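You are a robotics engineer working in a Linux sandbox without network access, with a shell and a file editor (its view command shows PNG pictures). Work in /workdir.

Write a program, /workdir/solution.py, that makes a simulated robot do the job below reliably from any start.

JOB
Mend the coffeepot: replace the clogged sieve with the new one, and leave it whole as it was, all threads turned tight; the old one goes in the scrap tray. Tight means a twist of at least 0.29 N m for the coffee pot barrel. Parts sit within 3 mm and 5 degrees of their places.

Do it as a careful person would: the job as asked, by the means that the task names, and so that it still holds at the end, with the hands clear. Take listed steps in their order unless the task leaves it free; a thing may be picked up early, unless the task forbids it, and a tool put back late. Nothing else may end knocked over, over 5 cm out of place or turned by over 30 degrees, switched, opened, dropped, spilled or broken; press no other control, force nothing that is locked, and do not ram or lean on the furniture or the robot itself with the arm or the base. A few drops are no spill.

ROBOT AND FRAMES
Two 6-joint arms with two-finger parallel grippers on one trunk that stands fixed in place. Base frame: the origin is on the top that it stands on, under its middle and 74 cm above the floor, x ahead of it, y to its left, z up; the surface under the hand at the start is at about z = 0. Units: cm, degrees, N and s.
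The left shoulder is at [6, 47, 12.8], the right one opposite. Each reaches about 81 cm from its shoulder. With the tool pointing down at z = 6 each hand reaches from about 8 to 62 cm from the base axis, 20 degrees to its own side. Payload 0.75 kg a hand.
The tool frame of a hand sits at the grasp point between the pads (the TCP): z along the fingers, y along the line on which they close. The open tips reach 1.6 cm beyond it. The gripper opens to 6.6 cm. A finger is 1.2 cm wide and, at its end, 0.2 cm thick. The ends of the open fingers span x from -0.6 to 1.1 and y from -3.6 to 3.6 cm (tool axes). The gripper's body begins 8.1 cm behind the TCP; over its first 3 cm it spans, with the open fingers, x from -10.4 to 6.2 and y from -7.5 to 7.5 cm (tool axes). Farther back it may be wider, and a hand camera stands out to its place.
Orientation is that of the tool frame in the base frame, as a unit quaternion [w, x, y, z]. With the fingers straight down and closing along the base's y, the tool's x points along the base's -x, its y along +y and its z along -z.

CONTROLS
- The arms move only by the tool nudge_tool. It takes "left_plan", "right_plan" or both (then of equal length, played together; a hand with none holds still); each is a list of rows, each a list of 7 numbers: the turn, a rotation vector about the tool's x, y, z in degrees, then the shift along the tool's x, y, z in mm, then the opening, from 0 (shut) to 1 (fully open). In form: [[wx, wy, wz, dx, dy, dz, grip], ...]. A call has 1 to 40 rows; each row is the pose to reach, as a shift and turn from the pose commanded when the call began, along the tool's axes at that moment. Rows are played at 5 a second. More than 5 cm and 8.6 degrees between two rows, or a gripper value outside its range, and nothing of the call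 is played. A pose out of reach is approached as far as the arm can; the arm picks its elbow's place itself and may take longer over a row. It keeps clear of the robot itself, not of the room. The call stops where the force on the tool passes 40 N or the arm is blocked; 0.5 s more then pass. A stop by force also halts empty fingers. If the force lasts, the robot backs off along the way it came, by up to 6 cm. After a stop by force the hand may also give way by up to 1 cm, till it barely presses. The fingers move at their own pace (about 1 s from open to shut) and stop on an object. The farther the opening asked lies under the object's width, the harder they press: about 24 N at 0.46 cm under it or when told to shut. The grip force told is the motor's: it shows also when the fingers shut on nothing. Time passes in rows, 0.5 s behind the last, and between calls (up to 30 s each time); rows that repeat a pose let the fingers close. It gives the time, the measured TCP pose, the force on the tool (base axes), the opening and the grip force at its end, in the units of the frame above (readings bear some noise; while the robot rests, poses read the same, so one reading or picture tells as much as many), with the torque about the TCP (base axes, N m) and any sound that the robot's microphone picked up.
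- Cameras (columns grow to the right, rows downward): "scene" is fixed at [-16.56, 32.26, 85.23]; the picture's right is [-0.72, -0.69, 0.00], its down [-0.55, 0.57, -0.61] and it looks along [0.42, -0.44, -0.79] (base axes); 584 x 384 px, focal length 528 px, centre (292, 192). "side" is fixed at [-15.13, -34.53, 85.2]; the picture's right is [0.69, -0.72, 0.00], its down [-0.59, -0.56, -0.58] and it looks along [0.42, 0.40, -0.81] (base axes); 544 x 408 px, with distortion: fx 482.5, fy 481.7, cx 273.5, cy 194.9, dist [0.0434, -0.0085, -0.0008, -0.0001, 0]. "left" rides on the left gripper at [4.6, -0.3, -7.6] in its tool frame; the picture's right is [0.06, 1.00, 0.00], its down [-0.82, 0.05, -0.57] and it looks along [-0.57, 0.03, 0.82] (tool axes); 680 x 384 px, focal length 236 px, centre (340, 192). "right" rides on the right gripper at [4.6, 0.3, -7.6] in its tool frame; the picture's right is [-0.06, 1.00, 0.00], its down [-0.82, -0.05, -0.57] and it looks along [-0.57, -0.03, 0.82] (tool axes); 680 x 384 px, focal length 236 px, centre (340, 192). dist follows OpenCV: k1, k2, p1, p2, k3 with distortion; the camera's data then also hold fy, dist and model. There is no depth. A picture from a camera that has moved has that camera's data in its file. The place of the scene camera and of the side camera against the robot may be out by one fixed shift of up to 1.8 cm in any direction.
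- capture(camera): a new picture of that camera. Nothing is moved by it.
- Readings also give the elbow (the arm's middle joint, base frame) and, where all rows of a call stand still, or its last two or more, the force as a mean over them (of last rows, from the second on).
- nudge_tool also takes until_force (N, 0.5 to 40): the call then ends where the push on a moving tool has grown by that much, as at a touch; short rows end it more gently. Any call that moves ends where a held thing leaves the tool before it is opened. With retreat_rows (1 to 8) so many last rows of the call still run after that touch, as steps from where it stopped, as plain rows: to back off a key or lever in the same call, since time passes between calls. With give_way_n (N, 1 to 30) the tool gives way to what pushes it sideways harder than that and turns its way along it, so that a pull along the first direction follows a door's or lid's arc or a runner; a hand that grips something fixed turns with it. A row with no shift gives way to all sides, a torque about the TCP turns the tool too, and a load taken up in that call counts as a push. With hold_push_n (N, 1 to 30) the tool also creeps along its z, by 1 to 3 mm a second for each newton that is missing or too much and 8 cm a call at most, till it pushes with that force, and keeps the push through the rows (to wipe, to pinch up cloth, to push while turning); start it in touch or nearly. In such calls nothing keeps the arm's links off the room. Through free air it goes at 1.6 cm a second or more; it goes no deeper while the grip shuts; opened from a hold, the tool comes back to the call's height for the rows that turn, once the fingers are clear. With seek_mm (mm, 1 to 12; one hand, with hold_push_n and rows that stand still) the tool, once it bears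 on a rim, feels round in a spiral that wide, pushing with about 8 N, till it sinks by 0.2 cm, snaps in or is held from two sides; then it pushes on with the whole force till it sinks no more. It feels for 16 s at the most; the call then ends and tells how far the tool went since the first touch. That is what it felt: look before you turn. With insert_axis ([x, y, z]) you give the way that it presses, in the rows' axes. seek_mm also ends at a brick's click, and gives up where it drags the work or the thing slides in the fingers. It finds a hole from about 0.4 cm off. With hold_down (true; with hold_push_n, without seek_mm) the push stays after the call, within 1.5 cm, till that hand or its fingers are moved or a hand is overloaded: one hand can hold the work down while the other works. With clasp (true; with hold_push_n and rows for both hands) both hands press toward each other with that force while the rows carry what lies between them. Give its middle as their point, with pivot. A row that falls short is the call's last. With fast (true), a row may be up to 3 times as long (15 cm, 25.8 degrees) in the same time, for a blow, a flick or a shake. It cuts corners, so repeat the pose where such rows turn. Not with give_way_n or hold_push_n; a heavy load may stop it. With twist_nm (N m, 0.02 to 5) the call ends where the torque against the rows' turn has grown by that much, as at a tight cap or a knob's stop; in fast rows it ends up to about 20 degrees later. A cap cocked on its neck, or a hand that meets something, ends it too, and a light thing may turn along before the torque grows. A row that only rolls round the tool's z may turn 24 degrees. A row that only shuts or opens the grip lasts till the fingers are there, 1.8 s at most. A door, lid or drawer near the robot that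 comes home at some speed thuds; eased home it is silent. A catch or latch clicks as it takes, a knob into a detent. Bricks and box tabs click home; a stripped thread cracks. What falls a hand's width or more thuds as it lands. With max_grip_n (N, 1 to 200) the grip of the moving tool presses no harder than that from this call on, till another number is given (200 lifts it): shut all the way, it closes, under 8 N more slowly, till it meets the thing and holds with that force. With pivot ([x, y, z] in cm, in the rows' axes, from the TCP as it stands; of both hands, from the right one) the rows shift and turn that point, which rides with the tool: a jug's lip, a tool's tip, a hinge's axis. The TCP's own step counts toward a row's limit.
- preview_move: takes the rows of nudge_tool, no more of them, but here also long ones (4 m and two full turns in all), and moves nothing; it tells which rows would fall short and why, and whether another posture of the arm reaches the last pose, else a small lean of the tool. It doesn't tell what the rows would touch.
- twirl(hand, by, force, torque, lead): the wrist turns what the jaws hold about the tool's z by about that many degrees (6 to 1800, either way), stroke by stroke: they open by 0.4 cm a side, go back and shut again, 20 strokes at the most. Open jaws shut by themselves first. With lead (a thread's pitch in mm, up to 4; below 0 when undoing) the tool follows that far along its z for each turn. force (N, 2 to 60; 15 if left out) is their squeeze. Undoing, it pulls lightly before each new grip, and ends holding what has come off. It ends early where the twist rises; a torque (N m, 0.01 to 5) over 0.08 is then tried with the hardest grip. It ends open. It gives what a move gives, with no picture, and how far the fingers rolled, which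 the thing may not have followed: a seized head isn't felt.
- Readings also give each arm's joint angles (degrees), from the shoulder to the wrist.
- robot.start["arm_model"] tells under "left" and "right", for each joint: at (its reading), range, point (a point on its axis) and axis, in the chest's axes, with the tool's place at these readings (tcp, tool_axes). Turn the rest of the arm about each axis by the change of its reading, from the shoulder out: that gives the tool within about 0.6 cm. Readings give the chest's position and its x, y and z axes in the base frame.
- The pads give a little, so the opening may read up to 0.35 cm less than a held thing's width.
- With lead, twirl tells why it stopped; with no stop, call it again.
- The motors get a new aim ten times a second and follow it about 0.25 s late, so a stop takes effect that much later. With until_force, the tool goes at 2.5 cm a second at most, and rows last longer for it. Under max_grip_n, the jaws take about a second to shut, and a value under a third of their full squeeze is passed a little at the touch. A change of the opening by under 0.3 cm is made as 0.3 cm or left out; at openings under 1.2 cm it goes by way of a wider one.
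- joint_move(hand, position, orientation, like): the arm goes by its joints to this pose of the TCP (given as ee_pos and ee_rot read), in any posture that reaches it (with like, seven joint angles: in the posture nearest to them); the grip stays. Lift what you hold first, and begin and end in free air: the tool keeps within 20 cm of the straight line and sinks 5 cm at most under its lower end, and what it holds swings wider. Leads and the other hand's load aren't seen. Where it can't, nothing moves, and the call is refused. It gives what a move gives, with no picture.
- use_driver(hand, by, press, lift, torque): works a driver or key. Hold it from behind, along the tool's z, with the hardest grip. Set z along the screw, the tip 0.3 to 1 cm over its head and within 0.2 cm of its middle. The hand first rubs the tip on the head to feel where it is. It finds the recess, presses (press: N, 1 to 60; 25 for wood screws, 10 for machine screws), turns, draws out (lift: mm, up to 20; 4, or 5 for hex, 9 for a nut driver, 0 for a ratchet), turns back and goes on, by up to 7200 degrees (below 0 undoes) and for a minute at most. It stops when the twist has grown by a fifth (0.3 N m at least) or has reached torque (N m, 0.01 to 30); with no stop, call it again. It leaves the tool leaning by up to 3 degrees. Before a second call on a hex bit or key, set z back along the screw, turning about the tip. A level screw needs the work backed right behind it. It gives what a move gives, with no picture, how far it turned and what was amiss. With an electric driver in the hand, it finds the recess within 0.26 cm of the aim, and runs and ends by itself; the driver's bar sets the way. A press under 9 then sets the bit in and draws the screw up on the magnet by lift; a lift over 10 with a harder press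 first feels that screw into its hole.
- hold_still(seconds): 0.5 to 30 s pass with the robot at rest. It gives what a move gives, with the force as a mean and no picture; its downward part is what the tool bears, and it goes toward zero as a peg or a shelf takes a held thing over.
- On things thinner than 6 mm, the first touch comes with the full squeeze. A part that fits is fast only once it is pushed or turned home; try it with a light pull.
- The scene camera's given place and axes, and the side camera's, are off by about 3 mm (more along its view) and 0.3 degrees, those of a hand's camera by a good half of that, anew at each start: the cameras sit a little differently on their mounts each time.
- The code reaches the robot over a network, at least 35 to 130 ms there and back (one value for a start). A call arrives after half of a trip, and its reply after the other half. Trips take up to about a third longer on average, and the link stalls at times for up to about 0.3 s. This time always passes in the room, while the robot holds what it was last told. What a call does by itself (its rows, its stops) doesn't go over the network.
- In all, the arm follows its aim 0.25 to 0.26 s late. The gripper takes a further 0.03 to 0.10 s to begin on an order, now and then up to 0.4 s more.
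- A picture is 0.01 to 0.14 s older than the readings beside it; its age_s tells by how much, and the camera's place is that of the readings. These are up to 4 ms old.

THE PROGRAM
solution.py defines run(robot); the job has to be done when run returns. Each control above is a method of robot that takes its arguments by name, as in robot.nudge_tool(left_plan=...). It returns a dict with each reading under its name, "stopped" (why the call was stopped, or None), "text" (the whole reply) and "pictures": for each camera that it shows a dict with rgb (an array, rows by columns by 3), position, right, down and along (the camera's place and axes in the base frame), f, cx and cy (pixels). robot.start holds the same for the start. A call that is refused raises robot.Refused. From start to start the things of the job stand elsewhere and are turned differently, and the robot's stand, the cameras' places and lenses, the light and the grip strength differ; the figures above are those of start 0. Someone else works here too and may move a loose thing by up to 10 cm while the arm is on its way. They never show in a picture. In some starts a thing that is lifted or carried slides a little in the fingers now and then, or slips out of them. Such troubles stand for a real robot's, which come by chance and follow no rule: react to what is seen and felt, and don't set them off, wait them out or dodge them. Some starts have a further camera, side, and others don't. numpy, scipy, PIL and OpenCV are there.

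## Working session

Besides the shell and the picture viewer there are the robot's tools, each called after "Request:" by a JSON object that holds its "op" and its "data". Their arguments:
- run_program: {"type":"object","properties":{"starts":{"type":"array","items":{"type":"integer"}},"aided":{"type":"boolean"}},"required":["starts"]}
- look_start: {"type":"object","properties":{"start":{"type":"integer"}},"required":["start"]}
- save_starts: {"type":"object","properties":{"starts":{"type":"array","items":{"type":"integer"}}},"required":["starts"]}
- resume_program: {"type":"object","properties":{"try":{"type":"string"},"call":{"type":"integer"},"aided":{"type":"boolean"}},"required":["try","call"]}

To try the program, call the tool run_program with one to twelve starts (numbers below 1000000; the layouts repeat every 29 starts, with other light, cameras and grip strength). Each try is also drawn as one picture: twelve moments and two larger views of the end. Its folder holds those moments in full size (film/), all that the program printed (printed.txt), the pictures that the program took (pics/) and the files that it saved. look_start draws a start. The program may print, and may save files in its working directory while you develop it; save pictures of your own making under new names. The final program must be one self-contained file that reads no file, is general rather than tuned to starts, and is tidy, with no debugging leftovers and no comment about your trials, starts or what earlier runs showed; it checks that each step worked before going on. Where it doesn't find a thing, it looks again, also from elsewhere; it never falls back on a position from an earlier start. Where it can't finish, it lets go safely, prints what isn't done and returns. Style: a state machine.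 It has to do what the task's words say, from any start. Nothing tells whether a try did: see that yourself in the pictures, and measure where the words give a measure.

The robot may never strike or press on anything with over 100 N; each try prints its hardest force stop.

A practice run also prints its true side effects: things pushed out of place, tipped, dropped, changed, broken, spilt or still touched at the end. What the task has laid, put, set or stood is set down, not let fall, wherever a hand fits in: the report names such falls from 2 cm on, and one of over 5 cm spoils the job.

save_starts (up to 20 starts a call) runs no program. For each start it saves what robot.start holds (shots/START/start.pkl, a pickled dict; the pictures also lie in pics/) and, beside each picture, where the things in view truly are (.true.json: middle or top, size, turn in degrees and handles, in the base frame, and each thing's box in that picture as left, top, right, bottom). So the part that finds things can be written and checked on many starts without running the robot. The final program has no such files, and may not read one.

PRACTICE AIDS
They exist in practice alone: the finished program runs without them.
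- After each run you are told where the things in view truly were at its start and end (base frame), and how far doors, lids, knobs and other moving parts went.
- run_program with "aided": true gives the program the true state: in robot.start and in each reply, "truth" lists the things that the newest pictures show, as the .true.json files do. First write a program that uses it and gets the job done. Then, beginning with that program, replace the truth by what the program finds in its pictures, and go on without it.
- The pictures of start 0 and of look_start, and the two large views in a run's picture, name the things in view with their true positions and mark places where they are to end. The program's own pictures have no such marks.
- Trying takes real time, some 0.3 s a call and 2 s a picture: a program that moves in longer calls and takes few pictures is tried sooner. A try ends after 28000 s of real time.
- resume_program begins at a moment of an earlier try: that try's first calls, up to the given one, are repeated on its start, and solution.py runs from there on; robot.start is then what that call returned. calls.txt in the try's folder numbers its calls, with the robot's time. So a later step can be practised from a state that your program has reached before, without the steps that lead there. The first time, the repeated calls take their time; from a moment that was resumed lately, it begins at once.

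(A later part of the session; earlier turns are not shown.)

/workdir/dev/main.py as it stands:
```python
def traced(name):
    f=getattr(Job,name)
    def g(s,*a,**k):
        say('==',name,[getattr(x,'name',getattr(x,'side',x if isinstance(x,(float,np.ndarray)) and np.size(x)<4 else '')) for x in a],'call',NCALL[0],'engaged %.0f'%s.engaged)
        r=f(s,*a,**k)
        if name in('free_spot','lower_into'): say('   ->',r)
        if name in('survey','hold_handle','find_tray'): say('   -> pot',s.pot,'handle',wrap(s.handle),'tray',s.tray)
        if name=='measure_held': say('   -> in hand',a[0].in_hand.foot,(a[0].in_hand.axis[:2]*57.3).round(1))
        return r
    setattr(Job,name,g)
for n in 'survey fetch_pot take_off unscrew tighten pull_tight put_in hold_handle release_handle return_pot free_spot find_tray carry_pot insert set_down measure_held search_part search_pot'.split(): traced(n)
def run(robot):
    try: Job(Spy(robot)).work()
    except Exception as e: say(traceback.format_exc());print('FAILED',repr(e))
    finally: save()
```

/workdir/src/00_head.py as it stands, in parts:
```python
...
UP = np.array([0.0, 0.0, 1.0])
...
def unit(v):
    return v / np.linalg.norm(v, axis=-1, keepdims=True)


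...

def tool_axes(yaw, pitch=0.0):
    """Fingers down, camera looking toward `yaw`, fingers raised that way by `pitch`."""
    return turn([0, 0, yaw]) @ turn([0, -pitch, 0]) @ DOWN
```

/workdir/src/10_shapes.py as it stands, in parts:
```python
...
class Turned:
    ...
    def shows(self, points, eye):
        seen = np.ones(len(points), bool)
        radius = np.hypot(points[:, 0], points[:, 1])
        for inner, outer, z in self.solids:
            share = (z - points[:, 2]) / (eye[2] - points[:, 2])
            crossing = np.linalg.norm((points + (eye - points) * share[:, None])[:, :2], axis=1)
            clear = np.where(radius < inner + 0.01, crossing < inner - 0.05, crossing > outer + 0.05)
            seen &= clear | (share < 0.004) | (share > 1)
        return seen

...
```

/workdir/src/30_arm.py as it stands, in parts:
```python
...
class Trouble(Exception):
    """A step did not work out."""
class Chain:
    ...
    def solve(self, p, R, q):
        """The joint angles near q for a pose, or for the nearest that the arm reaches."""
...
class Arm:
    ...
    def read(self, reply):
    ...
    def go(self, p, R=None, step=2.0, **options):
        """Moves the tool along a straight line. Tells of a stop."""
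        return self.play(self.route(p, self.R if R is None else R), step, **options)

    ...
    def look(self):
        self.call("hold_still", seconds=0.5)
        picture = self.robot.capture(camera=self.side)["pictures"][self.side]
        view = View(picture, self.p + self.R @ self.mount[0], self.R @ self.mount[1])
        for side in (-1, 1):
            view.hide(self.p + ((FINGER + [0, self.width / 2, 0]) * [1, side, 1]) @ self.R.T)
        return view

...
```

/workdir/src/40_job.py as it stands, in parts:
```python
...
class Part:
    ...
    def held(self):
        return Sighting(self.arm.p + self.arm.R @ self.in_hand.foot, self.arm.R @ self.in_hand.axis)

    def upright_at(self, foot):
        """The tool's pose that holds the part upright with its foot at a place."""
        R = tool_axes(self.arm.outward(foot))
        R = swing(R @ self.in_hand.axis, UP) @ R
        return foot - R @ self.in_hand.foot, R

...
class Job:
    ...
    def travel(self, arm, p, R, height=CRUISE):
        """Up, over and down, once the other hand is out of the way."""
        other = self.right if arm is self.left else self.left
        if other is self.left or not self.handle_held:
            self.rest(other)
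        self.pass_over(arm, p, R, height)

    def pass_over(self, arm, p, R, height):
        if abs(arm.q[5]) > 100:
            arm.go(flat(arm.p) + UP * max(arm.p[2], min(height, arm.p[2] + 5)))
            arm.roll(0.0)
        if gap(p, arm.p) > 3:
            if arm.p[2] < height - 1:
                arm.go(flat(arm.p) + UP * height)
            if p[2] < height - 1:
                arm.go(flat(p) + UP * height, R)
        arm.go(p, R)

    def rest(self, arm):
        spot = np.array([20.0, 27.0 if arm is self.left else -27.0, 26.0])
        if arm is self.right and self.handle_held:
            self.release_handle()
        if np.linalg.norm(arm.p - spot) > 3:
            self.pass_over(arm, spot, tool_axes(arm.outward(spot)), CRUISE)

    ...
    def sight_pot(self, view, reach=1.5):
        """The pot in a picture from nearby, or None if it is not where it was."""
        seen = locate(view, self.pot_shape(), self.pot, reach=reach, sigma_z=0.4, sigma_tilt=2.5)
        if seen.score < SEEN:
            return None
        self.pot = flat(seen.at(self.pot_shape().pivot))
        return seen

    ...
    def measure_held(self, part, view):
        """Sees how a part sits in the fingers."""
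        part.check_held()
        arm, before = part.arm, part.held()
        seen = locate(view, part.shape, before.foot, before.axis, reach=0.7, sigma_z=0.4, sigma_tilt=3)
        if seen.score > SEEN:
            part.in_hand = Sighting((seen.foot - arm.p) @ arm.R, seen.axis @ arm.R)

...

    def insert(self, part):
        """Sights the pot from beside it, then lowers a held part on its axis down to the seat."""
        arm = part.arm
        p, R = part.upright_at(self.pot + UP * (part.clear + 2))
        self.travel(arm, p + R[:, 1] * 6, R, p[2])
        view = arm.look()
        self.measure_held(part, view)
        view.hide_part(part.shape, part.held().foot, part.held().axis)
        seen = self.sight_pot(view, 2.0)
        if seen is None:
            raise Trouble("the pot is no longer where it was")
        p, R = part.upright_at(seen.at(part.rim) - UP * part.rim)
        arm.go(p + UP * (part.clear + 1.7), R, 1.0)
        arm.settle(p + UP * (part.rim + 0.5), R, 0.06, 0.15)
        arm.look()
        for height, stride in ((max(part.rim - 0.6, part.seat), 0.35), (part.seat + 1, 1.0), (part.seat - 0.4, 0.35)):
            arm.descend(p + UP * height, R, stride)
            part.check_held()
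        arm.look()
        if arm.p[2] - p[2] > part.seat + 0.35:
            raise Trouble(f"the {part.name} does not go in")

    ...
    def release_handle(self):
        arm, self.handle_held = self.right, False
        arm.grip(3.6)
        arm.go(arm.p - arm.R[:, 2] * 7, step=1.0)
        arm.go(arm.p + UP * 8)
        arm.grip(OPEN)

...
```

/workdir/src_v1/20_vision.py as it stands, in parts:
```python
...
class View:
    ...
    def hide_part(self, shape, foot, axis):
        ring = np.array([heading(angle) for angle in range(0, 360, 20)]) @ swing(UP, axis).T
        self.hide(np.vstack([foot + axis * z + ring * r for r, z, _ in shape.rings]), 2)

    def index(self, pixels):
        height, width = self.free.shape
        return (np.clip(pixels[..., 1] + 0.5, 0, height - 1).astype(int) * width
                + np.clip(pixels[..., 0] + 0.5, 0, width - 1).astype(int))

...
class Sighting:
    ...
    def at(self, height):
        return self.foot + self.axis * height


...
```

```bash
cd /workdir && python3 - <<'E'
s=open('src/40_job.py').read()
s=s.replace('''    def pass_over(self, arm, p, R, height):
''','''    def pass_over(self, arm, p, R, height):
        if arm is self.right and self.handle_held:
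            self.release_handle()
''')
s=s.replace('''        if arm is self.right and self.handle_held:
            self.release_handle()
        if np.linalg.norm(arm.p - spot)''','''        if np.linalg.norm(arm.p - spot)''')
open('src/40_job.py','w').write(s)
E
./mk log main
```

```text
(no output)
```

Request:
{"op": "run_program", "data": {"starts": [0], "aided": true}}

```text
start 0: the program ran to its end; ended at 435 s after 332 calls; force stops 0; side effects: pasado barrel is still touched; picture: runs/029_start0/film.png
truly, at the start (base frame, cm): coffee pot jug middle [28.5, 4.3, 4.8], turned -59.0 degrees; new sieve middle [32.5, 19.5, 2.1], turned 23.0 degrees; coffee pot lid middle [28.3, 4.5, 16.5], turned -59.0 degrees; coffee pot barrel middle [28.3, 4.5, 11.7], turned -59.0 degrees; pasado scrap top [18.8, -17.8, 0.4], turned -98.0 degrees; coffee pot leaflet middle [50.7, 1.4, 13.3], turned -88.0 degrees; coffee pot board middle [25.3, 28.9, 0.4], turned -107.0 degrees; scrap tray middle [18.8, -17.8, 0.9], turned -98.0 degrees; blue school t-shirt middle [45.0, 47.4, 3.2], its own corners (two of the hem, then the upper outer ends) [[37.1, 46.9, 0.1], [44.3, 47.8, 0.1], [50.0, 37.6, 0.1], [39.5, 55.1, 0.1]], the middle of its top edge [53.4, 45.2, 0.5], 20% lying open
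truly, at the end (base frame, cm): coffee pot jug middle [22.2, 1.7, 4.8], turned -86.0 degrees; new sieve middle [22.1, 1.9, 9.9], turned 2.0 degrees; coffee tamper middle [15.3, 16.9, 4.0], turned -90.0 degrees; coffee pot lid middle [24.1, 23.8, 3.1], turned -70.0 degrees; coffee pot barrel middle [22.2, 1.9, 12.3], turned -168.0 degrees; clogged sieve middle [18.7, -18.0, 2.0], turned -92.0 degrees; pasado scrap top [18.8, -17.8, 0.4], turned -98.0 degrees; scrap tray middle [18.8, -17.8, 0.9], turned -98.0 degrees; coffee pot leaflet middle [50.7, 1.4, 13.3], turned -88.0 degrees; coffee pot board middle [25.3, 28.9, 0.4], turned -108.0 degrees
truly, parts that move: dial turns from 0 (shut) to 355 (open) degrees: 0 at the start, 0 to 0 on the way, 0 at the end
FAILED Trouble('the barrel does not go in')
```

```bash
cd /workdir && W=180 ./o 029 "1,/== take_off ..clogged/d;/^Traceback/,\$d;/trim<settle/d;/pass_over/d;/release_handle/d" 'lid tam' | tail -n +5
```

```text
    fit JUG [22.88  1.48 -0.46] ax [-1.2  0.9] top [22.68  1.63  9.03] sc 0.55 d [ 0.43 -0.19 -0.47] 3.0
    dq [-0.    0.22 -0.01 -1.87  1.09  1.46] -> [22.85  1.41 -0.39] [-1.2  0.9]
224 r grip<close_on 312s [22.19  1.88 17.94] z [ 0.1 -0.4] q7 -2 F [ 6.5 21.1  6.2] Tz -0.02 w 3.03 0.1   
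225 r go<settle 314s [22.8   1.58 13.69] z [-0.2 -0.2] q7 -2 F [1.1 3.7 2.4] Tz 0.03 w 3.03 0.1   
228 PIC r jug[22.4,1.7,4.8] y-86 t0 new[32.6,19.5,2.1] y23 t12 bar[30.8,30.8,3.9] y-132 t0 old[22.4,2.0,9.9] y-86 t0
    fit JUG [22.18  1.54 -0.14] ax [2.5 0.4] top [22.59  1.61  9.35] sc 0.49 d [-0.06  0.04 -0.15] 1.0
229 r trim<descend 318s [22.75  1.97 13.05] z [0.  0.9] q7 -2 F [0.8 3.  2.1] Tz 0.0 w 3.03 0.0   
230 r trim<descend 319s [22.64  2.   12.38] z [0.1 0.4] q7 -1 F [0.6 0.6 3.7] Tz 0.03 w 3.03 0.1   
231 r trim<descend 320s [22.53  1.91 11.32] z [ 0.1 -0.1] q7 -1 F [2.3 3.3 4.7] Tz 0.01 w 3.03 0.2   
233 r ease<close_on 322s [22.53  1.89 11.06] z [ 0.1 -0.3] q7 -1 F [-0.3 -0.7  1.4] Tz 0.03 w 3.03 0.1   
234 r grip<close_on 323s [22.53  1.9  11.05] z [ 0.2 -0.2] q7 -1 F [-0.4 -4.2  0.7] Tz 0.02 w 1.04 23.8   
235 r go<lift_out 325s [22.53  1.84 12.26] z [ 0.1 -0.7] q7 -2 F [ 3.6  9.2 -3.2] Tz -0.07 w 1.04 24.2   
236 r go<lift_out 326s [22.58  1.98 14.55] z [ 0.2 -0.3] q7 -1 F [-1.6 -2.5 -6.6] Tz 0.02 w 1.04 23.9   
== set_down ['clogged sieve'] call 236 engaged 0
240 PIC r jug[22.4,1.7,4.8] y-86 t0 new[32.6,19.5,2.1] y23 t12 bar[30.8,30.8,3.9] y-132 t0 old[18.8,-17.7,5.1] y-92 t0
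== measure_held ['clogged sieve', ''] call 240 engaged 0
    fit SIEVE [ 18.86 -17.78   3.01] ax [ 0.5 -1.4] top [ 18.87 -17.79   3.31] sc 0.48 d [ 0.12  0.24 -0.46] 0.7
   -> in hand [-0.   -0.    3.36] [ 1.3 -1.3]
241 r go<set_down 333s [ 18.71 -18.11   4.71] z [ 0.5 -1.8] q7 1 F [1.2 0.7 4.8] Tz -0.05 w 1.04 24.1   
242 r trim<descend 334s [ 18.71 -18.14   4.41] z [ 0.6 -1.6] q7 1 F [0.6 2.2 5. ] Tz -0.05 w 1.04 24.3   
243 r trim<descend 335s [ 18.79 -18.15   4.05] z [ 0.9 -1.9] q7 1 F [-0.7  0.6  4.5] Tz 0.0 w 1.04 24.5   
244 r trim<descend 336s [ 18.71 -18.02   3.65] z [ 0.6 -1.8] q7 1 F [-0.1  0.4  5. ] Tz 0.0 w 1.04 24.3   
245 r trim<descend 336s [ 18.71 -18.18   3.27] z [ 0.6 -1.8] q7 1 F [0.  1.6 4. ] Tz 0.03 w 1.04 24.1   
246 r trim<descend 337s [ 18.76 -18.08   3.15] z [ 0.7 -1.5] q7 0 F [-0.7 -0.7 11.9] Tz 0.06 w 1.04 24.0   
247 r ease<let_go 338s [ 18.78 -18.05   3.12] z [ 0.6 -1.3] q7 0 F [1.7 4.9 9.9] Tz 0.05 w 1.04 24.2   
248 r grip<let_go 339s [ 18.81 -18.03   3.06] z [ 0.7 -1. ] q7 -0 F [1.2 4.9 1.9] Tz 0.02 w 3.03 0.1   
249 r go<let_go 341s [ 18.7  -18.18   6.78] z [ 0.7 -0.6] q7 -1 F [ 0.4  0.3 -7.7] Tz 0.05 w 3.03 0.1   
251 PIC r jug[22.4,1.7,4.8] y-86 t0 new[32.6,19.5,2.1] y23 t12 bar[30.8,30.8,3.9] y-132 t0 old[18.7,-18.0,2.0] y-92 t0
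== put_in ['new sieve'] call 251 engaged 0
257 PIC l jug[22.4,1.7,4.8] y-86 t0 new[32.6,19.5,2.1] y23 t12 bar[30.8,30.8,3.9] y-132 t0 old[18.7,-18.0,2.0] y-92 t0
    fit SIEVE [32.14 19.29  0.75] ax [13.3 -2.6] top [32.21 19.27  1.04] sc 0.78 d [-0.05  0.11  0.02] 3.0
258 l go<grasp_on_table 353s [34.85 18.76 12.28] z [-12.9   2.5] q7 -8 F [-9.4  6.  -2.3] Tz 0.01 w 6.59 0.1   
259 l grip<close_on 354s [34.9  18.75 12.31] z [-13.2   2.2] q7 -9 F [-6.2  4.9 -0.6] Tz 0.01 w 3.0 0.0   
260 l go<settle 356s [33.86 18.87  6.68] z [-13.3   2.4] q7 -9 F [ 2.  -1.   4.1] Tz -0.02 w 3.0 0.0   
262 PIC l jug[22.4,1.7,4.8] y-86 t0 new[32.6,19.5,2.1] y23 t12 bar[30.8,30.8,3.9] y-132 t0 old[18.7,-18.0,2.0] y-92 t0
    fit SIEVE [32.19 19.34  0.67] ax [11.7 -1.8] top [32.25 19.33  0.97] sc 0.73 d [ 0.04  0.06 -0.07] 1.0
263 l trim<descend 359s [33.53 18.92  5.7 ] z [-13.5   2.3] q7 -10 F [ 2.  -1.7  3.9] Tz 0.01 w 3.0 0.1   
264 l trim<descend 360s [33.19 18.91  4.81] z [-13.1   2.6] q7 -10 F [ 1.8 -0.9  3.5] Tz -0.01 w 3.0 0.0   
265 l trim<descend 361s [33.21 18.92  3.83] z [-13.3   2.8] q7 -10 F [ 1.  -1.2  3.5] Tz -0.02 w 3.0 0.0   
266 l trim<descend 362s [33.   18.95  3.56] z [-13.4   3. ] q7 -10 F [ 2.5 -1.1  3.1] Tz -0.07 w 3.0 0.0   
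267 l ease<close_on 363s [32.97 18.98  3.46] z [-13.4   3. ] q7 -10 F [ 4.3 -2.8  2.4] Tz -0.02 w 3.0 0.1   
268 l grip<close_on 364s [32.97 19.02  3.4 ] z [-13.3   3.1] q7 -10 F [ 2.7 -2.3  4. ] Tz -0.01 w 1.04 24.4   
269 l go<grasp_on_table 366s [32.97 19.08  5.23] z [-13.4   3.3] q7 -9 F [-0.1  1.3 -5.8] Tz 0.04 w 1.07 23.8   
== insert ['new sieve'] call 269 engaged 0
273 PIC l jug[22.4,1.7,4.8] y-86 t0 new[28.5,3.9,12.9] y1 t2 bar[30.8,30.8,3.9] y-132 t0 old[18.7,-18.0,2.0] y-92 t0
== measure_held ['new sieve', ''] call 273 engaged 0
    fit SIEVE [28.3   3.74 11.1 ] ax [-1.5 -2.1] top [28.29  3.73 11.4 ] sc 0.55 d [ 0.07 -0.02 -0.2 ] 0.7
   -> in hand [0.16 0.06 3.04] [ 1.  -2.1]
    fit JUG [22.21  2.03 -0.17] ax [-0.7 -1.2] top [22.1   1.83  9.33] sc 0.58 d [-0.49  0.22 -0.17] 2.0
274 l go<insert 374s [22.38  1.52 13.77] z [-2.2  0.6] q7 -3 F [  6.3 -14.6   2.5] Tz -0.01 w 1.07 24.3   
279 PIC l jug[22.4,1.7,4.8] y-86 t0 new[22.4,2.0,11.6] y1 t2 bar[30.8,30.8,3.9] y-132 t0 old[18.7,-18.0,2.0] y-92 t0
280 l trim<descend 378s [22.22  1.63 12.36] z [-1.6 -0.5] q7 -3 F [  6.2 -13.8   1.5] Tz -0.02 w 1.07 23.9   
281 l trim<descend 379s [22.21  1.69 12.16] z [-2.  -0.6] q7 -3 F [  4.4 -13.    1.4] Tz 0.04 w 1.07 24.1   
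282 l trim<descend 380s [22.24  1.69 11.85] z [-2.  -0.8] q7 -3 F [  5.7 -12.9   1.3] Tz -0.04 w 1.07 24.4   
283 l trim<descend 381s [22.17  1.73 11.32] z [-2.  -1.1] q7 -3 F [  5.  -12.8   0.5] Tz 0.02 w 1.07 23.7   
284 l trim<descend 382s [22.29  1.6  11.72] z [-2.2 -0.9] q7 -3 F [-5.1 12.5 -2.6] Tz -0.02 w 1.07 23.8   
285 l trim<descend 383s [22.28  1.58 11.33] z [-2.3  0.3] q7 -3 F [-3.4 10.3 -2.9] Tz 0.03 w 1.07 24.4   
286 l trim<descend 384s [22.25  1.59 11.17] z [-2.3  0.6] q7 -3 F [-2.5  9.1 -1. ] Tz 0.01 w 1.07 23.7   
287 l trim<descend 385s [22.23  1.57 11.09] z [-2.4  1. ] q7 -3 F [-3.8 12.2  0.3] Tz -0.01 w 1.07 23.9   
288 l trim<descend 386s [22.23  1.52 11.  ] z [-2.2  0.6] q7 -3 F [ 3.9 -7.5 16.2] Tz -0.02 w 1.07 24.0   
290 PIC l jug[22.4,1.7,4.8] y-86 t0 new[22.3,1.8,9.8] y2 t0 bar[30.8,30.8,3.9] y-132 t0 old[18.7,-18.0,2.0] y-92 t0
291 l ease<let_go 388s [22.21  1.53 11.  ] z [-2.3  0.6] q7 -3 F [-1.5  2.1  3.7] Tz -0.04 w 1.07 23.7   
292 l grip<let_go 389s [22.2   1.51 10.99] z [-2.3  0.6] q7 -3 F [-1.   2.5  0.6] Tz -0.01 w 2.96 0.1   
293 l go<let_go 391s [22.34  1.46 14.22] z [-2.5  1.4] q7 -3 F [-0.5 -0.1 -5.6] Tz 0.01 w 2.96 0.0   
296 PIC l jug[22.4,1.7,4.8] y-86 t0 new[22.3,1.8,9.9] y2 t0 bar[30.8,30.8,3.9] y-132 t0 old[18.7,-18.0,2.0] y-92 t0
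    fit JUG [22.61  1.48 -0.76] ax [-2.3  1.5] top [22.22  1.73  8.73] sc 0.40 d [ 0.12 -0.1  -0.77] 3.0
== put_in ['barrel'] call 296 engaged 0
301 PIC l jug[22.4,1.7,4.8] y-86 t0 new[22.3,1.8,9.9] y2 t0 bar[30.8,30.8,3.9] y-132 t0 old[18.7,-18.0,2.0] y-92 t0
    fit LONE_BARREL [30.79 30.45  1.02] ax [-0.1  0.7] top [30.78 30.53  7.22] sc 0.66 d [-0.1  -0.06  0.22] 3.0
302 l go<grasp_on_table 402s [30.75 30.53 15.41] z [-0.   0.1] q7 -2 F [ 1.8 -0.6  4.3] Tz 0.01 w 2.96 0.1   
303 l grip<close_on 403s [30.74 30.5  15.29] z [-0.2  0.2] q7 -2 F [-1.9  1.4  0.6] Tz -0.01 w 6.59 0.0   
304 l go<settle 405s [30.96 30.5  10.46] z [-0.1 -0.3] q7 -2 F [ 1.2 -0.8  3.7] Tz -0.01 w 6.59 0.1   
306 PIC l jug[22.4,1.7,4.8] y-86 t0 new[22.3,1.8,9.9] y2 t0 bar[30.8,30.8,3.9] y-132 t0 old[18.7,-18.0,2.0] y-92 t0
    fit LONE_BARREL [30.81 30.53  0.93] ax [-0.1  0.6] top [30.8  30.6   7.13] sc 0.58 d [ 0.02  0.07 -0.09] 1.0
308 l trim<descend 408s [30.82 30.54  8.91] z [0.3 0.1] q7 -2 F [ 1.  -0.9  4.5] Tz 0.03 w 6.59 0.1   
309 l trim<descend 410s [30.81 30.59  8.27] z [-0.2  0. ] q7 -2 F [ 0.8 -1.   4.9] Tz -0.02 w 6.59 0.1   
310 l trim<descend 410s [30.78 30.63  7.75] z [-0.1  0. ] q7 -2 F [1.5 0.  5.1] Tz -0.02 w 6.59 0.1   
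311 l trim<descend 412s [30.82 30.6   7.08] z [-0.2  0. ] q7 -2 F [ 1.9 -1.1  5.4] Tz -0.06 w 6.59 0.2   
312 l trim<descend 412s [30.84 30.61  6.63] z [ 0.1 -0.1] q7 -2 F [ 2.2 -0.3  4.8] Tz -0.07 w 6.59 0.1   
313 l ease<close_on 413s [30.8  30.59  6.58] z [ 0.1 -0.2] q7 -2 F [ 1.2 -2.  -0.1] Tz -0.03 w 6.59 0.1   
314 l grip<close_on 414s [30.78 30.59  6.56] z [ 0.  -0.2] q7 -2 F [ 3.9 -2.7  3.2] Tz 0.06 w 5.85 23.6   
315 l go<grasp_on_table 416s [30.72 30.59  8.74] z [ 0.4 -0.5] q7 -2 F [ 0.1  0.1 -7.3] Tz -0.03 w 5.85 24.1   
== insert ['barrel'] call 315 engaged 0
319 PIC l jug[22.4,1.7,4.8] y-86 t0 new[22.3,1.8,9.9] y2 t0 bar[27.9,4.0,15.9] y-168 t1 old[18.7,-18.0,2.0] y-92 t0
== measure_held ['barrel', ''] call 319 engaged 0
    fit LONE_BARREL [27.74  3.87 12.74] ax [-0.4 -1. ] top [27.7   3.76 18.94] sc 0.42 d [ 0.01  0.01 -0.08] 0.7
   -> in hand [-0.03  0.05  5.72] [ 0.2 -0.1]
    fit JUG [22.14  1.82 -0.45] ax [-1.  -0.7] top [21.98  1.71  9.04] sc 0.41 d [-0.24 -0.02 -0.46] 2.0
320 l go<insert 425s [22.09  1.82 18.25] z [-0.   0.4] q7 -3 F [  6.9 -15.3   2.7] Tz -0.02 w 5.85 23.7   
321 l go<settle 426s [21.64  1.53 15.46] z [-0.2  0.1] q7 -1 F [ 1.2 -1.8  3.7] Tz -0.03 w 5.85 24.2   
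328 PIC l jug[22.4,1.7,4.8] y-86 t0 new[22.3,1.8,9.9] y2 t0 bar[22.1,1.8,12.8] y-168 t1 old[18.7,-18.0,2.0] y-92 t0
329 l trim<descend 433s [21.89  1.72 15.09] z [-0.5  0.9] q7 -2 F [ 1.5 -1.7  4.1] Tz -0.01 w 5.85 23.8   
330 l trim<descend 434s [21.99  1.75 14.83] z [-0.2  0.6] q7 -2 F [ 4.6 -6.1 15.4] Tz 0.01 w 5.85 24.2   
332 PIC l jug[22.2,1.7,4.8] y-86 t0 new[22.1,1.9,9.9] y2 t0 bar[22.2,1.9,12.3] y-168 t0 old[18.7,-18.0,2.0] y-92 t0
```

```bash
cd /workdir && python3 - <<'E'
s=open('src/00_head.py').read()
s=s.replace('''def tool_axes(''','''def crossing(lines):
    """The point nearest to some lines, each given by two points."""
    across = [np.eye(3) - np.outer(unit(b - a), unit(b - a)) for a, b in lines]
    return np.linalg.solve(sum(across), sum(matrix @ a for matrix, (a, _) in zip(across, lines)))


def tool_axes(''')
open('src/00_head.py','w').write(s)
s=open('src/10_shapes.py').read()
s=s.replace("crossing = np.linalg.norm(","passing = np.linalg.norm(").replace("crossing < inner - 0.05, crossing > outer + 0.05","passing < inner - 0.05, passing > outer + 0.05")
open('src/10_shapes.py','w').write(s)
s=open('src/40_job.py').read()
a=s.index("    def insert(self");b=s.index("        arm.go(p + UP * (part.clear + 1.7)")
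s=s[:a]+'''    def sight_past(self, part):
        """Finds the pot's mouth from both sides of it, past a held part."""
        arm, lines = part.arm, []
        for side in (6, -6):
            p, R = part.upright_at(self.pot + UP * (part.clear + 2))
            self.travel(arm, p + R[:, 1] * side, R, p[2])
            view = arm.look()
            self.measure_held(part, view)
            view.hide_part(part.shape, part.held().foot, part.held().axis)
            seen = self.sight_pot(view, 2.0)
            if seen is None:
                raise Trouble("the pot is no longer where it was")
            lines.append((view.origin, seen.at(part.rim)))
        return crossing(lines)

    def insert(self, part):
        """Lowers a held part on the pot's axis down to its seat."""
        arm = part.arm
        p, R = part.upright_at(self.sight_past(part) - UP * part.rim)
'''+s[b:]
s=s.replace("part.seat + 0.35:","part.seat + 0.45:")
open('src/40_job.py','w').write(s)
s=open('dev/main.py').read()
s=s.replace("'free_spot','lower_into'","'free_spot','sight_past'").replace("insert set_down","insert sight_past set_down")
open('dev/main.py','w').write(s)
E
./mk log main
```

```text
(no output)
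```

Request:
{"op": "run_program", "data": {"starts": [0], "aided": true}}

```text
start 0: the program ran to its end; ended at 723 s after 541 calls; force stops 0; side effects: none; picture: runs/030_start0/film.png
truly, at the start (base frame, cm): coffee pot jug middle [28.5, 4.3, 4.8], turned -59.0 degrees; new sieve middle [32.5, 19.5, 2.1], turned 23.0 degrees; coffee pot lid middle [28.3, 4.5, 16.5], turned -59.0 degrees; coffee pot barrel middle [28.3, 4.5, 11.7], turned -59.0 degrees; pasado scrap top [18.8, -17.8, 0.4], turned -98.0 degrees; coffee pot leaflet middle [50.7, 1.4, 13.3], turned -88.0 degrees; coffee pot board middle [25.3, 28.9, 0.4], turned -107.0 degrees; scrap tray middle [18.8, -17.8, 0.9], turned -98.0 degrees; blue school t-shirt middle [45.0, 47.4, 3.2], its own corners (two of the hem, then the upper outer ends) [[37.1, 46.9, 0.1], [44.3, 47.8, 0.1], [50.0, 37.6, 0.1], [39.5, 55.1, 0.1]], the middle of its top edge [53.4, 45.2, 0.5], 20% lying open
truly, at the end (base frame, cm): coffee pot jug middle [28.4, 3.8, 4.8], turned -65.0 degrees; new sieve middle [28.4, 4.0, 9.8], turned 22.0 degrees; coffee pot lid middle [28.3, 4.0, 16.5], turned -62.0 degrees; coffee pot barrel middle [28.3, 4.1, 11.7], turned -173.0 degrees; clogged sieve middle [18.7, -17.9, 2.0], turned -92.0 degrees; pasado scrap top [18.9, -17.8, 0.4], turned -98.0 degrees; coffee pot board middle [25.3, 28.9, 0.4], turned -108.0 degrees; scrap tray middle [18.9, -17.8, 0.9], turned -98.0 degrees; blue school t-shirt middle [45.0, 47.4, 3.2], its own corners (two of the hem, then the upper outer ends) [[37.1, 46.9, 0.1], [44.3, 47.8, 0.1], [50.0, 37.6, 0.1], [39.5, 55.1, 0.1]], the middle of its top edge [53.4, 45.2, 0.5], 20% lying open; coffee pot leaflet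 middle [50.7, 1.4, 13.3], turned -88.0 degrees
truly, parts that move: dial turns from 0 (shut) to 355 (open) degrees: 0 at the start, 0 to 0 on the way, 0 at the end
```

```bash
cd /workdir; W=170 ./o 030 "1,/== put_in ..new/d;/== return_pot/,\$d;/trim<settle/d;/pass_over/d;/release_handle/d;/close_on/d;/hold_handle/d;/let_go/d;/== measure/d;/== sight/d;/ease</d;/grip</d;/trim<descend.* \(-\?[0-6]\.[0-9]\?\) *\] Tz/d" 'old'
```

```text
258 PIC l jug[22.6,1.7,4.8] y-86 t0 new[32.6,19.4,2.1] y23 t12 lid[24.0,23.9,3.1] y-71 t0 bar[30.9,30.9,3.9] y-133 t0
    fit SIEVE [32.17 19.25  0.74] ax [13.3 -2.8] top [32.24 19.24  1.03] sc 0.79 d [-0.1   0.12  0.05] 3.0
259 l go<grasp_on_table 356s [34.95 18.53 12.28] z [-12.9   2.4] q7 -9 F [-8.6  6.2 -2.8] Tz 0.03 w 6.59 0.1   
261 l go<settle 360s [33.9  18.95  6.73] z [-13.1   2.6] q7 -9 F [ 2.1 -0.9  3.7] Tz -0.04 w 3.0 0.0   
264 PIC l jug[22.6,1.7,4.8] y-86 t0 new[32.6,19.4,2.1] y23 t12 lid[24.0,23.9,3.1] y-71 t0 bar[30.9,30.9,3.9] y-133 t0
    fit SIEVE [32.21 19.3   0.68] ax [11.4 -1.5] top [32.27 19.3   0.97] sc 0.71 d [ 0.04  0.06 -0.05] 1.0
271 l go<grasp_on_table 370s [32.94 19.09  5.4 ] z [-13.3   3.1] q7 -8 F [ 0.1  1.1 -5.3] Tz -0.04 w 1.04 23.7   
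== insert ['new sieve'] call 271 engaged 0
275 PIC l jug[22.6,1.7,4.8] y-86 t0 new[28.6,4.2,13.0] y0 t2 lid[24.0,23.9,3.1] y-71 t0 bar[30.9,30.9,3.9] y-133 t0
    fit SIEVE [28.42  4.07 11.17] ax [-2.2 -2. ] top [28.41  4.06 11.47] sc 0.52 d [ 0.06  0.02 -0.2 ] 0.7
   -> in hand [0.09 0.07 2.98] [ 1.4 -2.8]
    fit JUG [22.27  1.95 -0.28] ax [ 0.1 -0.7] top [22.29  1.84  9.22] sc 0.56 d [-0.49  0.08 -0.28] 2.0
278 PIC l jug[22.6,1.7,4.8] y-86 t0 new[17.1,-0.4,13.5] y0 t2 lid[24.0,23.9,3.1] y-71 t0 bar[30.9,30.9,3.9] y-133 t0
    fit SIEVE [16.86 -0.69 11.55] ax [-0.  -0.7] top [16.86 -0.69 11.85] sc 0.52 d [-0.07 -0.14 -0.07] 0.7
   -> in hand [-0.01 -0.03  3.05] [ 0.1 -2.6]
    fit JUG [22.47  1.86 -0.2 ] ax [-0.5 -0.1] top [22.39  1.84  9.3 ] sc 0.77 d [ 0.1  0.  -0.2] 2.0
   -> [22.35  1.87  9.36]
279 l go<insert 381s [22.25  1.89 13.73] z [-2.8 -0.3] q7 -3 F [  5.3 -14.5   1.9] Tz 0.0 w 1.04 23.8   
283 PIC l jug[22.6,1.7,4.8] y-86 t0 new[22.6,2.2,11.9] y0 t3 lid[24.0,23.9,3.1] y-71 t0 bar[30.9,30.9,3.9] y-133 t0
293 l trim<descend 392s [22.53  1.75 11.06] z [-2.4 -0.7] q7 -3 F [ 0.4 -1.   7.7] Tz 0.02 w 1.04 24.2   
294 l trim<descend 393s [22.54  1.73 10.95] z [-2.2 -1.5] q7 -3 F [  2.9 -11.3  16. ] Tz -0.01 w 1.07 23.8   
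296 PIC l jug[22.6,1.7,4.8] y-86 t0 new[22.6,1.9,9.9] y2 t0 lid[24.0,23.9,3.1] y-71 t0 bar[30.9,30.9,3.9] y-133 t0
302 PIC l jug[22.6,1.7,4.8] y-86 t0 new[22.6,2.0,9.9] y1 t0 lid[24.0,23.9,3.1] y-71 t0 bar[30.9,30.9,3.9] y-133 t0
    fit JUG [22.11  1.86 -0.23] ax [ 1.4 -0. ] top [22.34  1.86  9.27] sc 0.40 d [-0.05  0.02 -0.23] 3.0
== put_in ['barrel'] call 302 engaged 0
307 PIC l jug[22.6,1.7,4.8] y-86 t0 new[22.6,2.0,9.9] y1 t0 tam[14.5,16.7,4.0] y-93 t0 lid[24.0,23.9,3.1] y-71 t0 bar[30.9,30.9,3.9] y-133 t0
    fit LONE_BARREL [30.84 30.51  1.01] ax [-0.2  0.6] top [30.82 30.57  7.21] sc 0.66 d [-0.05 -0.04  0.21] 3.0
308 l go<grasp_on_table 409s [30.89 30.55 15.41] z [-0.2  0.2] q7 -2 F [1.9 0.1 4.2] Tz -0.02 w 2.96 0.1   
310 l go<settle 412s [30.9  30.43 10.41] z [ 0.1 -0. ] q7 -2 F [2.  0.1 5. ] Tz -0.05 w 6.59 0.0   
312 PIC l jug[22.6,1.7,4.8] y-86 t0 new[22.6,2.0,9.9] y1 t0 tam[14.5,16.7,4.0] y-93 t0 lid[24.0,23.9,3.1] y-71 t0 bar[30.9,30.9,3.9] y-133 t0
    fit LONE_BARREL [30.87 30.56  0.9 ] ax [-0.2  0.6] top [30.85 30.63  7.1 ] sc 0.59 d [ 0.02  0.05 -0.11] 1.0
321 l go<grasp_on_table 424s [30.89 30.51  8.88] z [ 0.2 -0.1] q7 -2 F [ 0.   0.  -6.7] Tz -0.03 w 5.81 23.9   
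== insert ['barrel'] call 321 engaged 0
325 PIC l jug[22.6,1.7,4.8] y-86 t0 new[22.6,2.0,9.9] y1 t0 lid[24.0,23.9,3.1] y-71 t0 bar[28.3,4.2,16.0] y-169 t2
    fit LONE_BARREL [28.14  4.02 12.83] ax [-0.2 -1.6] top [28.12  3.85 19.03] sc 0.46 d [-0.02 -0.03 -0.04] 0.7
   -> in hand [-0.19  0.02  5.77] [ 0.6 -0.1]
    fit JUG [22.25  2.04 -0.39] ax [-0.1 -1.5] top [22.23  1.8   9.11] sc 0.41 d [-0.11 -0.06 -0.39] 2.0
328 PIC l jug[22.6,1.7,4.8] y-86 t0 new[22.6,2.0,9.9] y1 t0 lid[24.0,23.9,3.1] y-71 t0 bar[17.0,-0.3,16.8] y-169 t0
    fit LONE_BARREL [16.78 -0.4  13.47] ax [0.4 0.8] top [16.82 -0.32 19.66] sc 0.45 d [0.06 0.07 0.01] 0.7
   -> in hand [-0.17  0.01  5.76] [0.8 0.8]
    fit JUG [22.32  1.85 -0.21] ax [ 0.1 -0.2] top [22.34  1.81  9.29] sc 0.54 d [ 0.11  0.01 -0.21] 2.0
   -> [22.3   1.85  9.35]
329 l go<insert 436s [22.1   1.67 18.45] z [0.5 0.8] q7 -2 F [  4.3 -13.4   2.4] Tz 0.02 w 5.81 23.5   
330 l go<settle 437s [22.1   1.95 15.62] z [0.4 1.3] q7 -1 F [  4.7 -15.5   1.7] Tz 0.02 w 5.81 24.0   
334 PIC l jug[22.6,1.7,4.8] y-86 t0 new[22.6,2.0,9.9] y1 t0 lid[24.0,23.9,3.1] y-71 t0 bar[22.5,1.9,13.0] y-169 t1
343 l trim<descend 448s [22.32  1.96 14.76] z [0.7 1.2] q7 -1 F [ 3.5 -5.6 21.6] Tz 0.03 w 5.85 23.9   
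345 PIC l jug[22.6,1.7,4.8] y-87 t0 new[22.7,1.9,9.8] y1 t0 lid[24.0,23.9,3.1] y-71 t0 bar[22.6,2.0,12.3] y-169 t0
351 PIC l jug[22.6,1.7,4.8] y-87 t0 new[22.7,1.9,9.9] y1 t0 lid[24.0,23.9,3.1] y-71 t0 bar[22.6,2.0,12.3] y-169 t0
    fit OPEN_POT [22.31  1.71 -0.19] ax [0.1 0.3] top [22.34  1.8  15.21] sc 0.69 d [-0.   -0.01 -0.19] 3.0
== tighten [] call 351 engaged 0
356 PIC r jug[22.6,1.7,4.8] y-87 t0 new[22.7,1.9,9.9] y1 t0 tam[14.5,16.7,4.0] y-93 t0 lid[24.0,23.9,3.1] y-71 t0 bar[22.6,2.0,12.3] y-169 t0
    fit OPEN_POT [22.82  1.86 -0.44] ax [0.2 0.5] top [22.88  1.99 14.96] sc 0.53 d [ 0.54  0.2  -0.44] 3.0
359 r go<settle 469s [23.31 -8.57  8.61] z [-1.5 48.6] q7 -134 F [-4.7 -7.1  2. ] Tz 0.19 w 3.55 0.2   
361 PIC r jug[22.6,1.7,4.8] y-87 t0 new[22.7,1.9,9.9] y1 t0 tam[14.5,16.7,4.0] y-93 t0 lid[24.0,23.9,3.1] y-71 t0 bar[22.6,2.0,12.3] y-169 t0
    fit Handle [22.93  1.54 -0.92] ax [0. 0.] top [22.93  1.54 -0.92] sc 0.69 d [ 0.04 -0.45 -0.92] 1.2
362 r go<settle 472s [23.25 -5.4   5.48] z [-1.7 48.7] q7 -143 F [-4.6 -7.3  1.8] Tz 0.09 w 3.55 0.0   
   -> pot [22.88  1.99  0.  ] handle -88.0 tray [ 18.8 -18.    0. ]
368 PIC l jug[22.6,1.8,4.8] y-86 t0 new[22.7,1.9,9.9] y2 t0 tam[14.5,16.7,4.0] y-93 t0 lid[24.0,23.9,3.1] y-71 t0 bar[22.6,2.0,12.3] y-169 t0
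    fit OPEN_POT [22.3   1.74 -0.18] ax [0.3 0.4] top [22.38  1.84 15.22] sc 0.70 d [-0.51 -0.15 -0.18] 3.0
    dq [ 0.01 -0.27  0.07  1.28 -0.53  2.02] -> [22.32  1.8  -0.16] [0.2 0.3]
369 l go<settle 481s [22.38  1.73 18.15] z [ 0.1 -0.3] q7 -1 F [  6.5 -14.4   3.8] Tz 0.05 w 6.59 0.2   
371 PIC l jug[22.6,1.8,4.8] y-86 t0 new[22.7,1.9,9.9] y2 t0 tam[14.5,16.7,4.0] y-93 t0 lid[24.0,23.9,3.1] y-71 t0 bar[22.6,2.0,12.3] y-169 t0
    fit OPEN_POT [22.36  1.84 -0.12] ax [0.1 0.4] top [22.39  1.95 15.28] sc 0.59 d [ 0.01  0.06 -0.12] 1.0
381 l roll<turn_barrel 497s [22.33  2.01 14.38] z [ 0.2 -0.3] q7 -160 F [-1.8  6.8  2.4] Tz 0.07 w 5.85 23.7 {'twist_nm': 0.15}  
384 l roll<regrip_barrel 504s [22.31  2.01 14.31] z [ 0.1 -0.2] q7 159 F [-2.9  8.2 -2.3] Tz -0.02 w 6.59 0.0   
386 l roll<turn_barrel 517s [22.38  2.02 14.06] z [ 0.2 -0.2] q7 -159 F [-1.8  5.9  5.9] Tz 0.06 w 5.85 24.2 {'twist_nm': 0.15}  
389 l roll<regrip_barrel 524s [22.38  1.98 13.92] z [ 0.3 -0.2] q7 160 F [-0.3  1.3 -0.2] Tz -0.02 w 6.59 0.0   
391 l roll<turn_barrel 532s [22.37  1.98 13.8 ] z [ 0.1 -0.3] q7 -13 F [-1.9  7.9  0.5] Tz 0.07 w 5.88 23.7 {'twist_nm': 0.15}  
392 l roll<turn_barrel 541s [22.46  2.02 13.66] z [ 0.  -0.2] q7 -91 F [ 2.9 -3.9 12.8] Tz 0.13 w 5.88 23.7 {'twist_nm': 0.15}  
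393 l roll<turn_barrel 544s [22.53  2.04 13.64] z [ 0.2 -0.2] q7 -108 F [-3.2  5.6 -0.8] Tz -0.11 w 5.88 23.9 {'twist_nm': 0.15} stopped in row 10 (left hand): the torque
== pull_tight [] call 393 engaged 744
394 l pull_tight<g 545s [22.54  2.04 13.64] z [ 0.1 -0.2] q7 -108 F [ 1.2 -2.5  0.9] Tz 0.22 w 5.88 24.2   
395 l pull_tight<g 546s [22.56  2.05 13.64] z [ 0.2 -0.2] q7 -109 F [ 0.6  0.  -0.3] Tz 0.3 w 5.88 24.3   
396 l pull_tight<g 548s [22.57  2.06 13.64] z [ 0.2 -0.2] q7 -110 F [ 1.2 -3.7  1.5] Tz 0.29 w 5.88 23.6   
397 l pull_tight<g 549s [22.58  2.06 13.64] z [ 0.2 -0.2] q7 -112 F [-1.3  3.7  0.9] Tz 0.26 w 5.88 22.4   
398 l pull_tight<g 551s [22.58  2.06 13.64] z [ 0.2 -0.2] q7 -114 F [-0.9  4.1  0.2] Tz 0.2 w 5.85 22.2   
399 l pull_tight<g 552s [22.6   2.07 13.66] z [ 0.2 -0.2] q7 -115 F [-0.5  3.   0.7] Tz 0.34 w 5.85 22.4   
400 l pull_tight<g 553s [22.61  2.07 13.67] z [ 0.2 -0.2] q7 -117 F [-3.4 11.6  0.8] Tz 0.31 w 5.85 22.4   
401 l pull_tight<g 555s [22.65  2.08 13.7 ] z [ 0.2 -0.1] q7 -118 F [-3.3 12.1 -0.4] Tz 0.37 w 5.85 22.4   
402 l pull_tight<g 556s [22.73  2.08 13.69] z [ 0.3 -0.1] q7 -119 F [ 2.  -3.7  3.6] Tz 0.46 w 5.85 22.2   
403 l pull_tight<g 558s [22.74  2.08 13.7 ] z [ 0.4 -0.2] q7 -120 F [ 1.5 -3.7  3.2] Tz 0.53 w 5.85 22.1   
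== put_in ['tamper'] call 413 engaged 720
419 PIC l jug[23.3,1.9,4.8] y-91 t0 new[23.3,2.1,9.8] y-4 t0 tam[14.5,16.7,4.0] y-93 t0 lid[24.0,23.9,3.1] y-71 t0 bar[23.3,2.2,11.7] y161 t0
    fit TAMPER [14.34 16.66 -0.07] ax [-0.1  0.1] top [14.34 16.67  2.93] sc 0.84 d [-0.09  0.02 -0.07] 3.0
420 l go<grasp_on_table 584s [14.33 16.67 16.75] z [ 0.2 -0.4] q7 -2 F [ 2.5 -9.2  2.6] Tz 0.02 w 6.59 0.1   
422 l go<settle 588s [14.56 16.49 10.6 ] z [-0.   0.5] q7 -2 F [ 0.6 -0.7  3.8] Tz -0.01 w 3.81 0.0   
424 PIC l jug[23.3,1.9,4.8] y-91 t0 new[23.3,2.1,9.8] y-4 t0 tam[14.5,16.7,4.0] y-93 t0 lid[24.0,23.9,3.1] y-71 t0 bar[23.3,2.2,11.7] y161 t0
    fit TAMPER [14.41 16.74 -0.01] ax [-0.3  0.3] top [14.39 16.76  2.99] sc 0.73 d [0.05 0.09 0.06] 1.0
431 l go<grasp_on_table 597s [14.44 16.25  9.89] z [-0.  -1.3] q7 -2 F [-0.4 -0.4 -6.1] Tz 0.02 w 1.85 24.1   
== insert ['tamper'] call 431 engaged 720
435 PIC l jug[23.3,1.9,4.8] y-91 t0 new[23.3,2.1,9.8] y-4 t0 tam[28.1,4.1,19.8] y-89 t2 lid[24.0,23.9,3.1] y-71 t0 bar[23.3,2.2,11.7] y161 t0
    fit TAMPER [27.78  3.9  15.79] ax [ 0.9 -1. ] top [27.83  3.84 18.79] sc 0.64 d [ 0.05 -0.01 -0.08] 0.7
   -> in hand [0.55 0.04 7.68] [-0.4 -0.6]
    fit OPEN_POT [23.1   1.97 -0.21] ax [-0.2  0.2] top [23.05  2.01 14.59] sc 0.62 d [ 0.66  0.06 -0.21] 2.0
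439 PIC l jug[23.3,1.9,4.8] y-91 t0 new[23.3,2.1,9.8] y-4 t0 tam[17.7,-0.1,21.3] y-87 t0 lid[24.0,23.9,3.1] y-71 t0 bar[23.3,2.2,11.7] y161 t0
    fit TAMPER [17.45 -0.18 17.28] ax [-0.7  0.2] top [17.42 -0.17 20.28] sc 0.64 d [0.02 0.03 0.04] 0.7
   -> in hand [0.54 0.09 7.64] [ 0.  -0.9]
    fit OPEN_POT [23.12  1.98 -0.02] ax [-0.4  0. ] top [23.02  1.98 14.78] sc 0.65 d [-0.03 -0.03 -0.02] 2.0
   -> [23.07  2.   14.63]
440 l go<insert 610s [23.52  1.34 23.28] z [-1.2  0.2] q7 -2 F [  6.3 -17.6   6.8] Tz 0.0 w 1.85 23.7   
448 PIC l jug[23.3,1.9,4.8] y-91 t0 new[23.3,2.1,9.8] y-4 t0 tam[23.4,2.0,19.1] y-87 t1 lid[24.0,23.9,3.1] y-71 t0 bar[23.3,2.2,11.7] y161 t0
460 l trim<descend 628s [23.2   1.44 16.22] z [-0.2 -0.9] q7 -2 F [  6.5 -12.    7.8] Tz -0.04 w 1.85 24.6   
461 l trim<descend 629s [23.21  1.43 16.23] z [-0.3 -1.7] q7 -3 F [  3.9 -10.7  10.2] Tz 0.0 w 1.85 23.9   
464 l trim<descend 631s [23.23  1.44 16.21] z [-0.9 -0.7] q7 -3 F [-4.   4.7 11.3] Tz -0.05 w 1.85 24.0   
466 PIC l jug[23.2,1.8,4.8] y-91 t0 new[23.3,2.0,9.8] y-4 t0 tam[23.2,2.0,12.6] y-87 t0 lid[24.0,23.9,3.1] y-71 t0 bar[23.2,2.1,11.7] y161 t0
472 PIC l jug[23.2,1.8,4.8] y-91 t0 new[23.3,2.0,9.8] y-4 t0 tam[23.2,2.0,12.6] y-87 t0 lid[24.0,23.9,3.1] y-71 t0 bar[23.2,2.1,11.7] y161 t0
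    fit OPEN_POT [22.98  1.77 -0.05] ax [-0.1  0.7] top [22.95  1.96 14.75] sc 0.63 d [-0.06 -0.03 -0.05] 3.0
== put_in ['lid'] call 472 engaged 720
476 PIC l jug[23.2,1.8,4.8] y-91 t0 new[23.3,2.0,9.8] y-4 t0 tam[23.2,2.0,12.6] y-87 t0 lid[24.0,23.9,3.1] y-71 t0 bar[23.2,2.1,11.7] y161 t0
    fit LID [23.95 23.75  0.95] ax [-0.7  0.8] top [23.92 23.78  2.95] sc 0.67 d [-0.11 -0.04  0.15] 3.0
477 l go<grasp_on_table 646s [23.97 23.96 14.82] z [-0.2 -0.1] q7 -2 F [0.7 0.3 4.8] Tz 0.04 w 3.85 0.1   
479 l go<settle 649s [24.18 23.39  8.7 ] z [ 0.1 -0.2] q7 -2 F [ 1.4 -1.1  4.5] Tz 0.0 w 4.44 0.0   
481 PIC l jug[23.2,1.8,4.8] y-91 t0 new[23.3,2.0,9.8] y-4 t0 tam[23.2,2.0,12.6] y-87 t0 lid[24.0,23.9,3.1] y-71 t0 bar[23.2,2.1,11.7] y161 t0
    fit LID [24.   23.87  0.96] ax [-0.3 -0.1] top [23.99 23.87  2.96] sc 0.63 d [0.07 0.09 0.01] 1.0
487 l go<grasp_on_table 657s [24.38 23.42  8.15] z [ 0.5 -0.7] q7 -2 F [-0.7 -0.2 -7. ] Tz 0.02 w 1.85 23.8   
== insert ['lid'] call 487 engaged 720
491 PIC l jug[23.2,1.8,4.8] y-91 t0 new[23.3,2.0,9.8] y-4 t0 tam[23.2,2.0,12.6] y-87 t0 lid[29.0,4.3,20.5] y-88 t1 bar[23.2,2.1,11.7] y161 t0
    fit LID [28.78  4.07 18.24] ax [ 0.5 -1.1] top [28.8   4.03 20.24] sc 0.45 d [ 0.01  0.03 -0.03] 0.7
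   -> in hand [0.39 0.02 5.05] [-0.2 -0.1]
    fit OPEN_POT [23.    1.83 -0.05] ax [0.1 0.6] top [23.03  1.98 14.75] sc 0.51 d [ 0.07  0.03 -0.05] 2.0
494 PIC l jug[23.2,1.8,4.8] y-91 t0 new[23.3,2.0,9.8] y-4 t0 tam[23.2,2.0,12.6] y-87 t0 lid[17.6,-0.1,20.6] y-88 t1 bar[23.2,2.1,11.7] y161 t0
    fit LID [17.39 -0.33 18.24] ax [-0.7  1.9] top [17.37 -0.26 20.24] sc 0.44 d [ 0.02 -0.04 -0.04] 0.7
   -> in hand [0.27 0.01 5.09] [1.8 0.3]
    fit OPEN_POT [23.04  1.87  0.04] ax [-0.5  0.1] top [22.91  1.91 14.84] sc 0.63 d [-0.11 -0.07  0.04] 2.0
   -> [23.    1.91 14.62]
495 l go<insert 669s [22.82  1.43 22.88] z [-0.3  1.9] q7 -2 F [-5.3 16.6 -8. ] Tz 0.02 w 1.85 23.9   
496 l go<settle 670s [23.13  1.56 19.94] z [-0.6  2.4] q7 -2 F [  6.4 -17.4   5.3] Tz 0.01 w 1.85 24.7   
504 PIC l jug[23.2,1.8,4.8] y-91 t0 new[23.3,2.0,9.8] y-4 t0 tam[23.2,2.0,12.6] y-87 t0 lid[23.2,2.1,17.6] y-88 t1 bar[23.2,2.1,11.7] y161 t0
507 l trim<descend 678s [23.17  1.5  19.36] z [-0.2  1.3] q7 -2 F [  5.2 -15.3   7.7] Tz 0.0 w 1.85 24.3   
508 l trim<descend 679s [23.15  1.56 19.29] z [-0.1  1.1] q7 -2 F [  6.1 -14.    9.2] Tz 0.02 w 1.85 24.3   
509 l trim<descend 680s [23.12  1.58 19.28] z [-0.1  0.8] q7 -2 F [  5.3 -12.4   9.2] Tz -0.03 w 1.85 23.7   
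513 l trim<descend 683s [23.05  1.42 19.26] z [-0.2  2.1] q7 -2 F [ 0.4 -2.3 12.3] Tz 0.02 w 1.85 23.6   
515 PIC l jug[23.2,1.8,4.8] y-91 t0 new[23.3,2.0,9.9] y-4 t0 tam[23.2,2.0,12.6] y-87 t0 lid[23.2,2.0,16.5] y-89 t0 bar[23.2,2.1,11.7] y161 t0
521 PIC l jug[23.2,1.8,4.8] y-91 t0 new[23.3,2.0,9.8] y-4 t0 tam[23.2,2.0,12.6] y-87 t0 lid[23.2,2.0,16.5] y-89 t0 bar[23.2,2.1,11.7] y161 t0
    fit WHOLE_POT [23.02  2.    0.02] ax [-0.4 -0.7] top [22.91  1.81 16.21] sc 0.66 d [-0.   -0.11  0.01] 3.0
```

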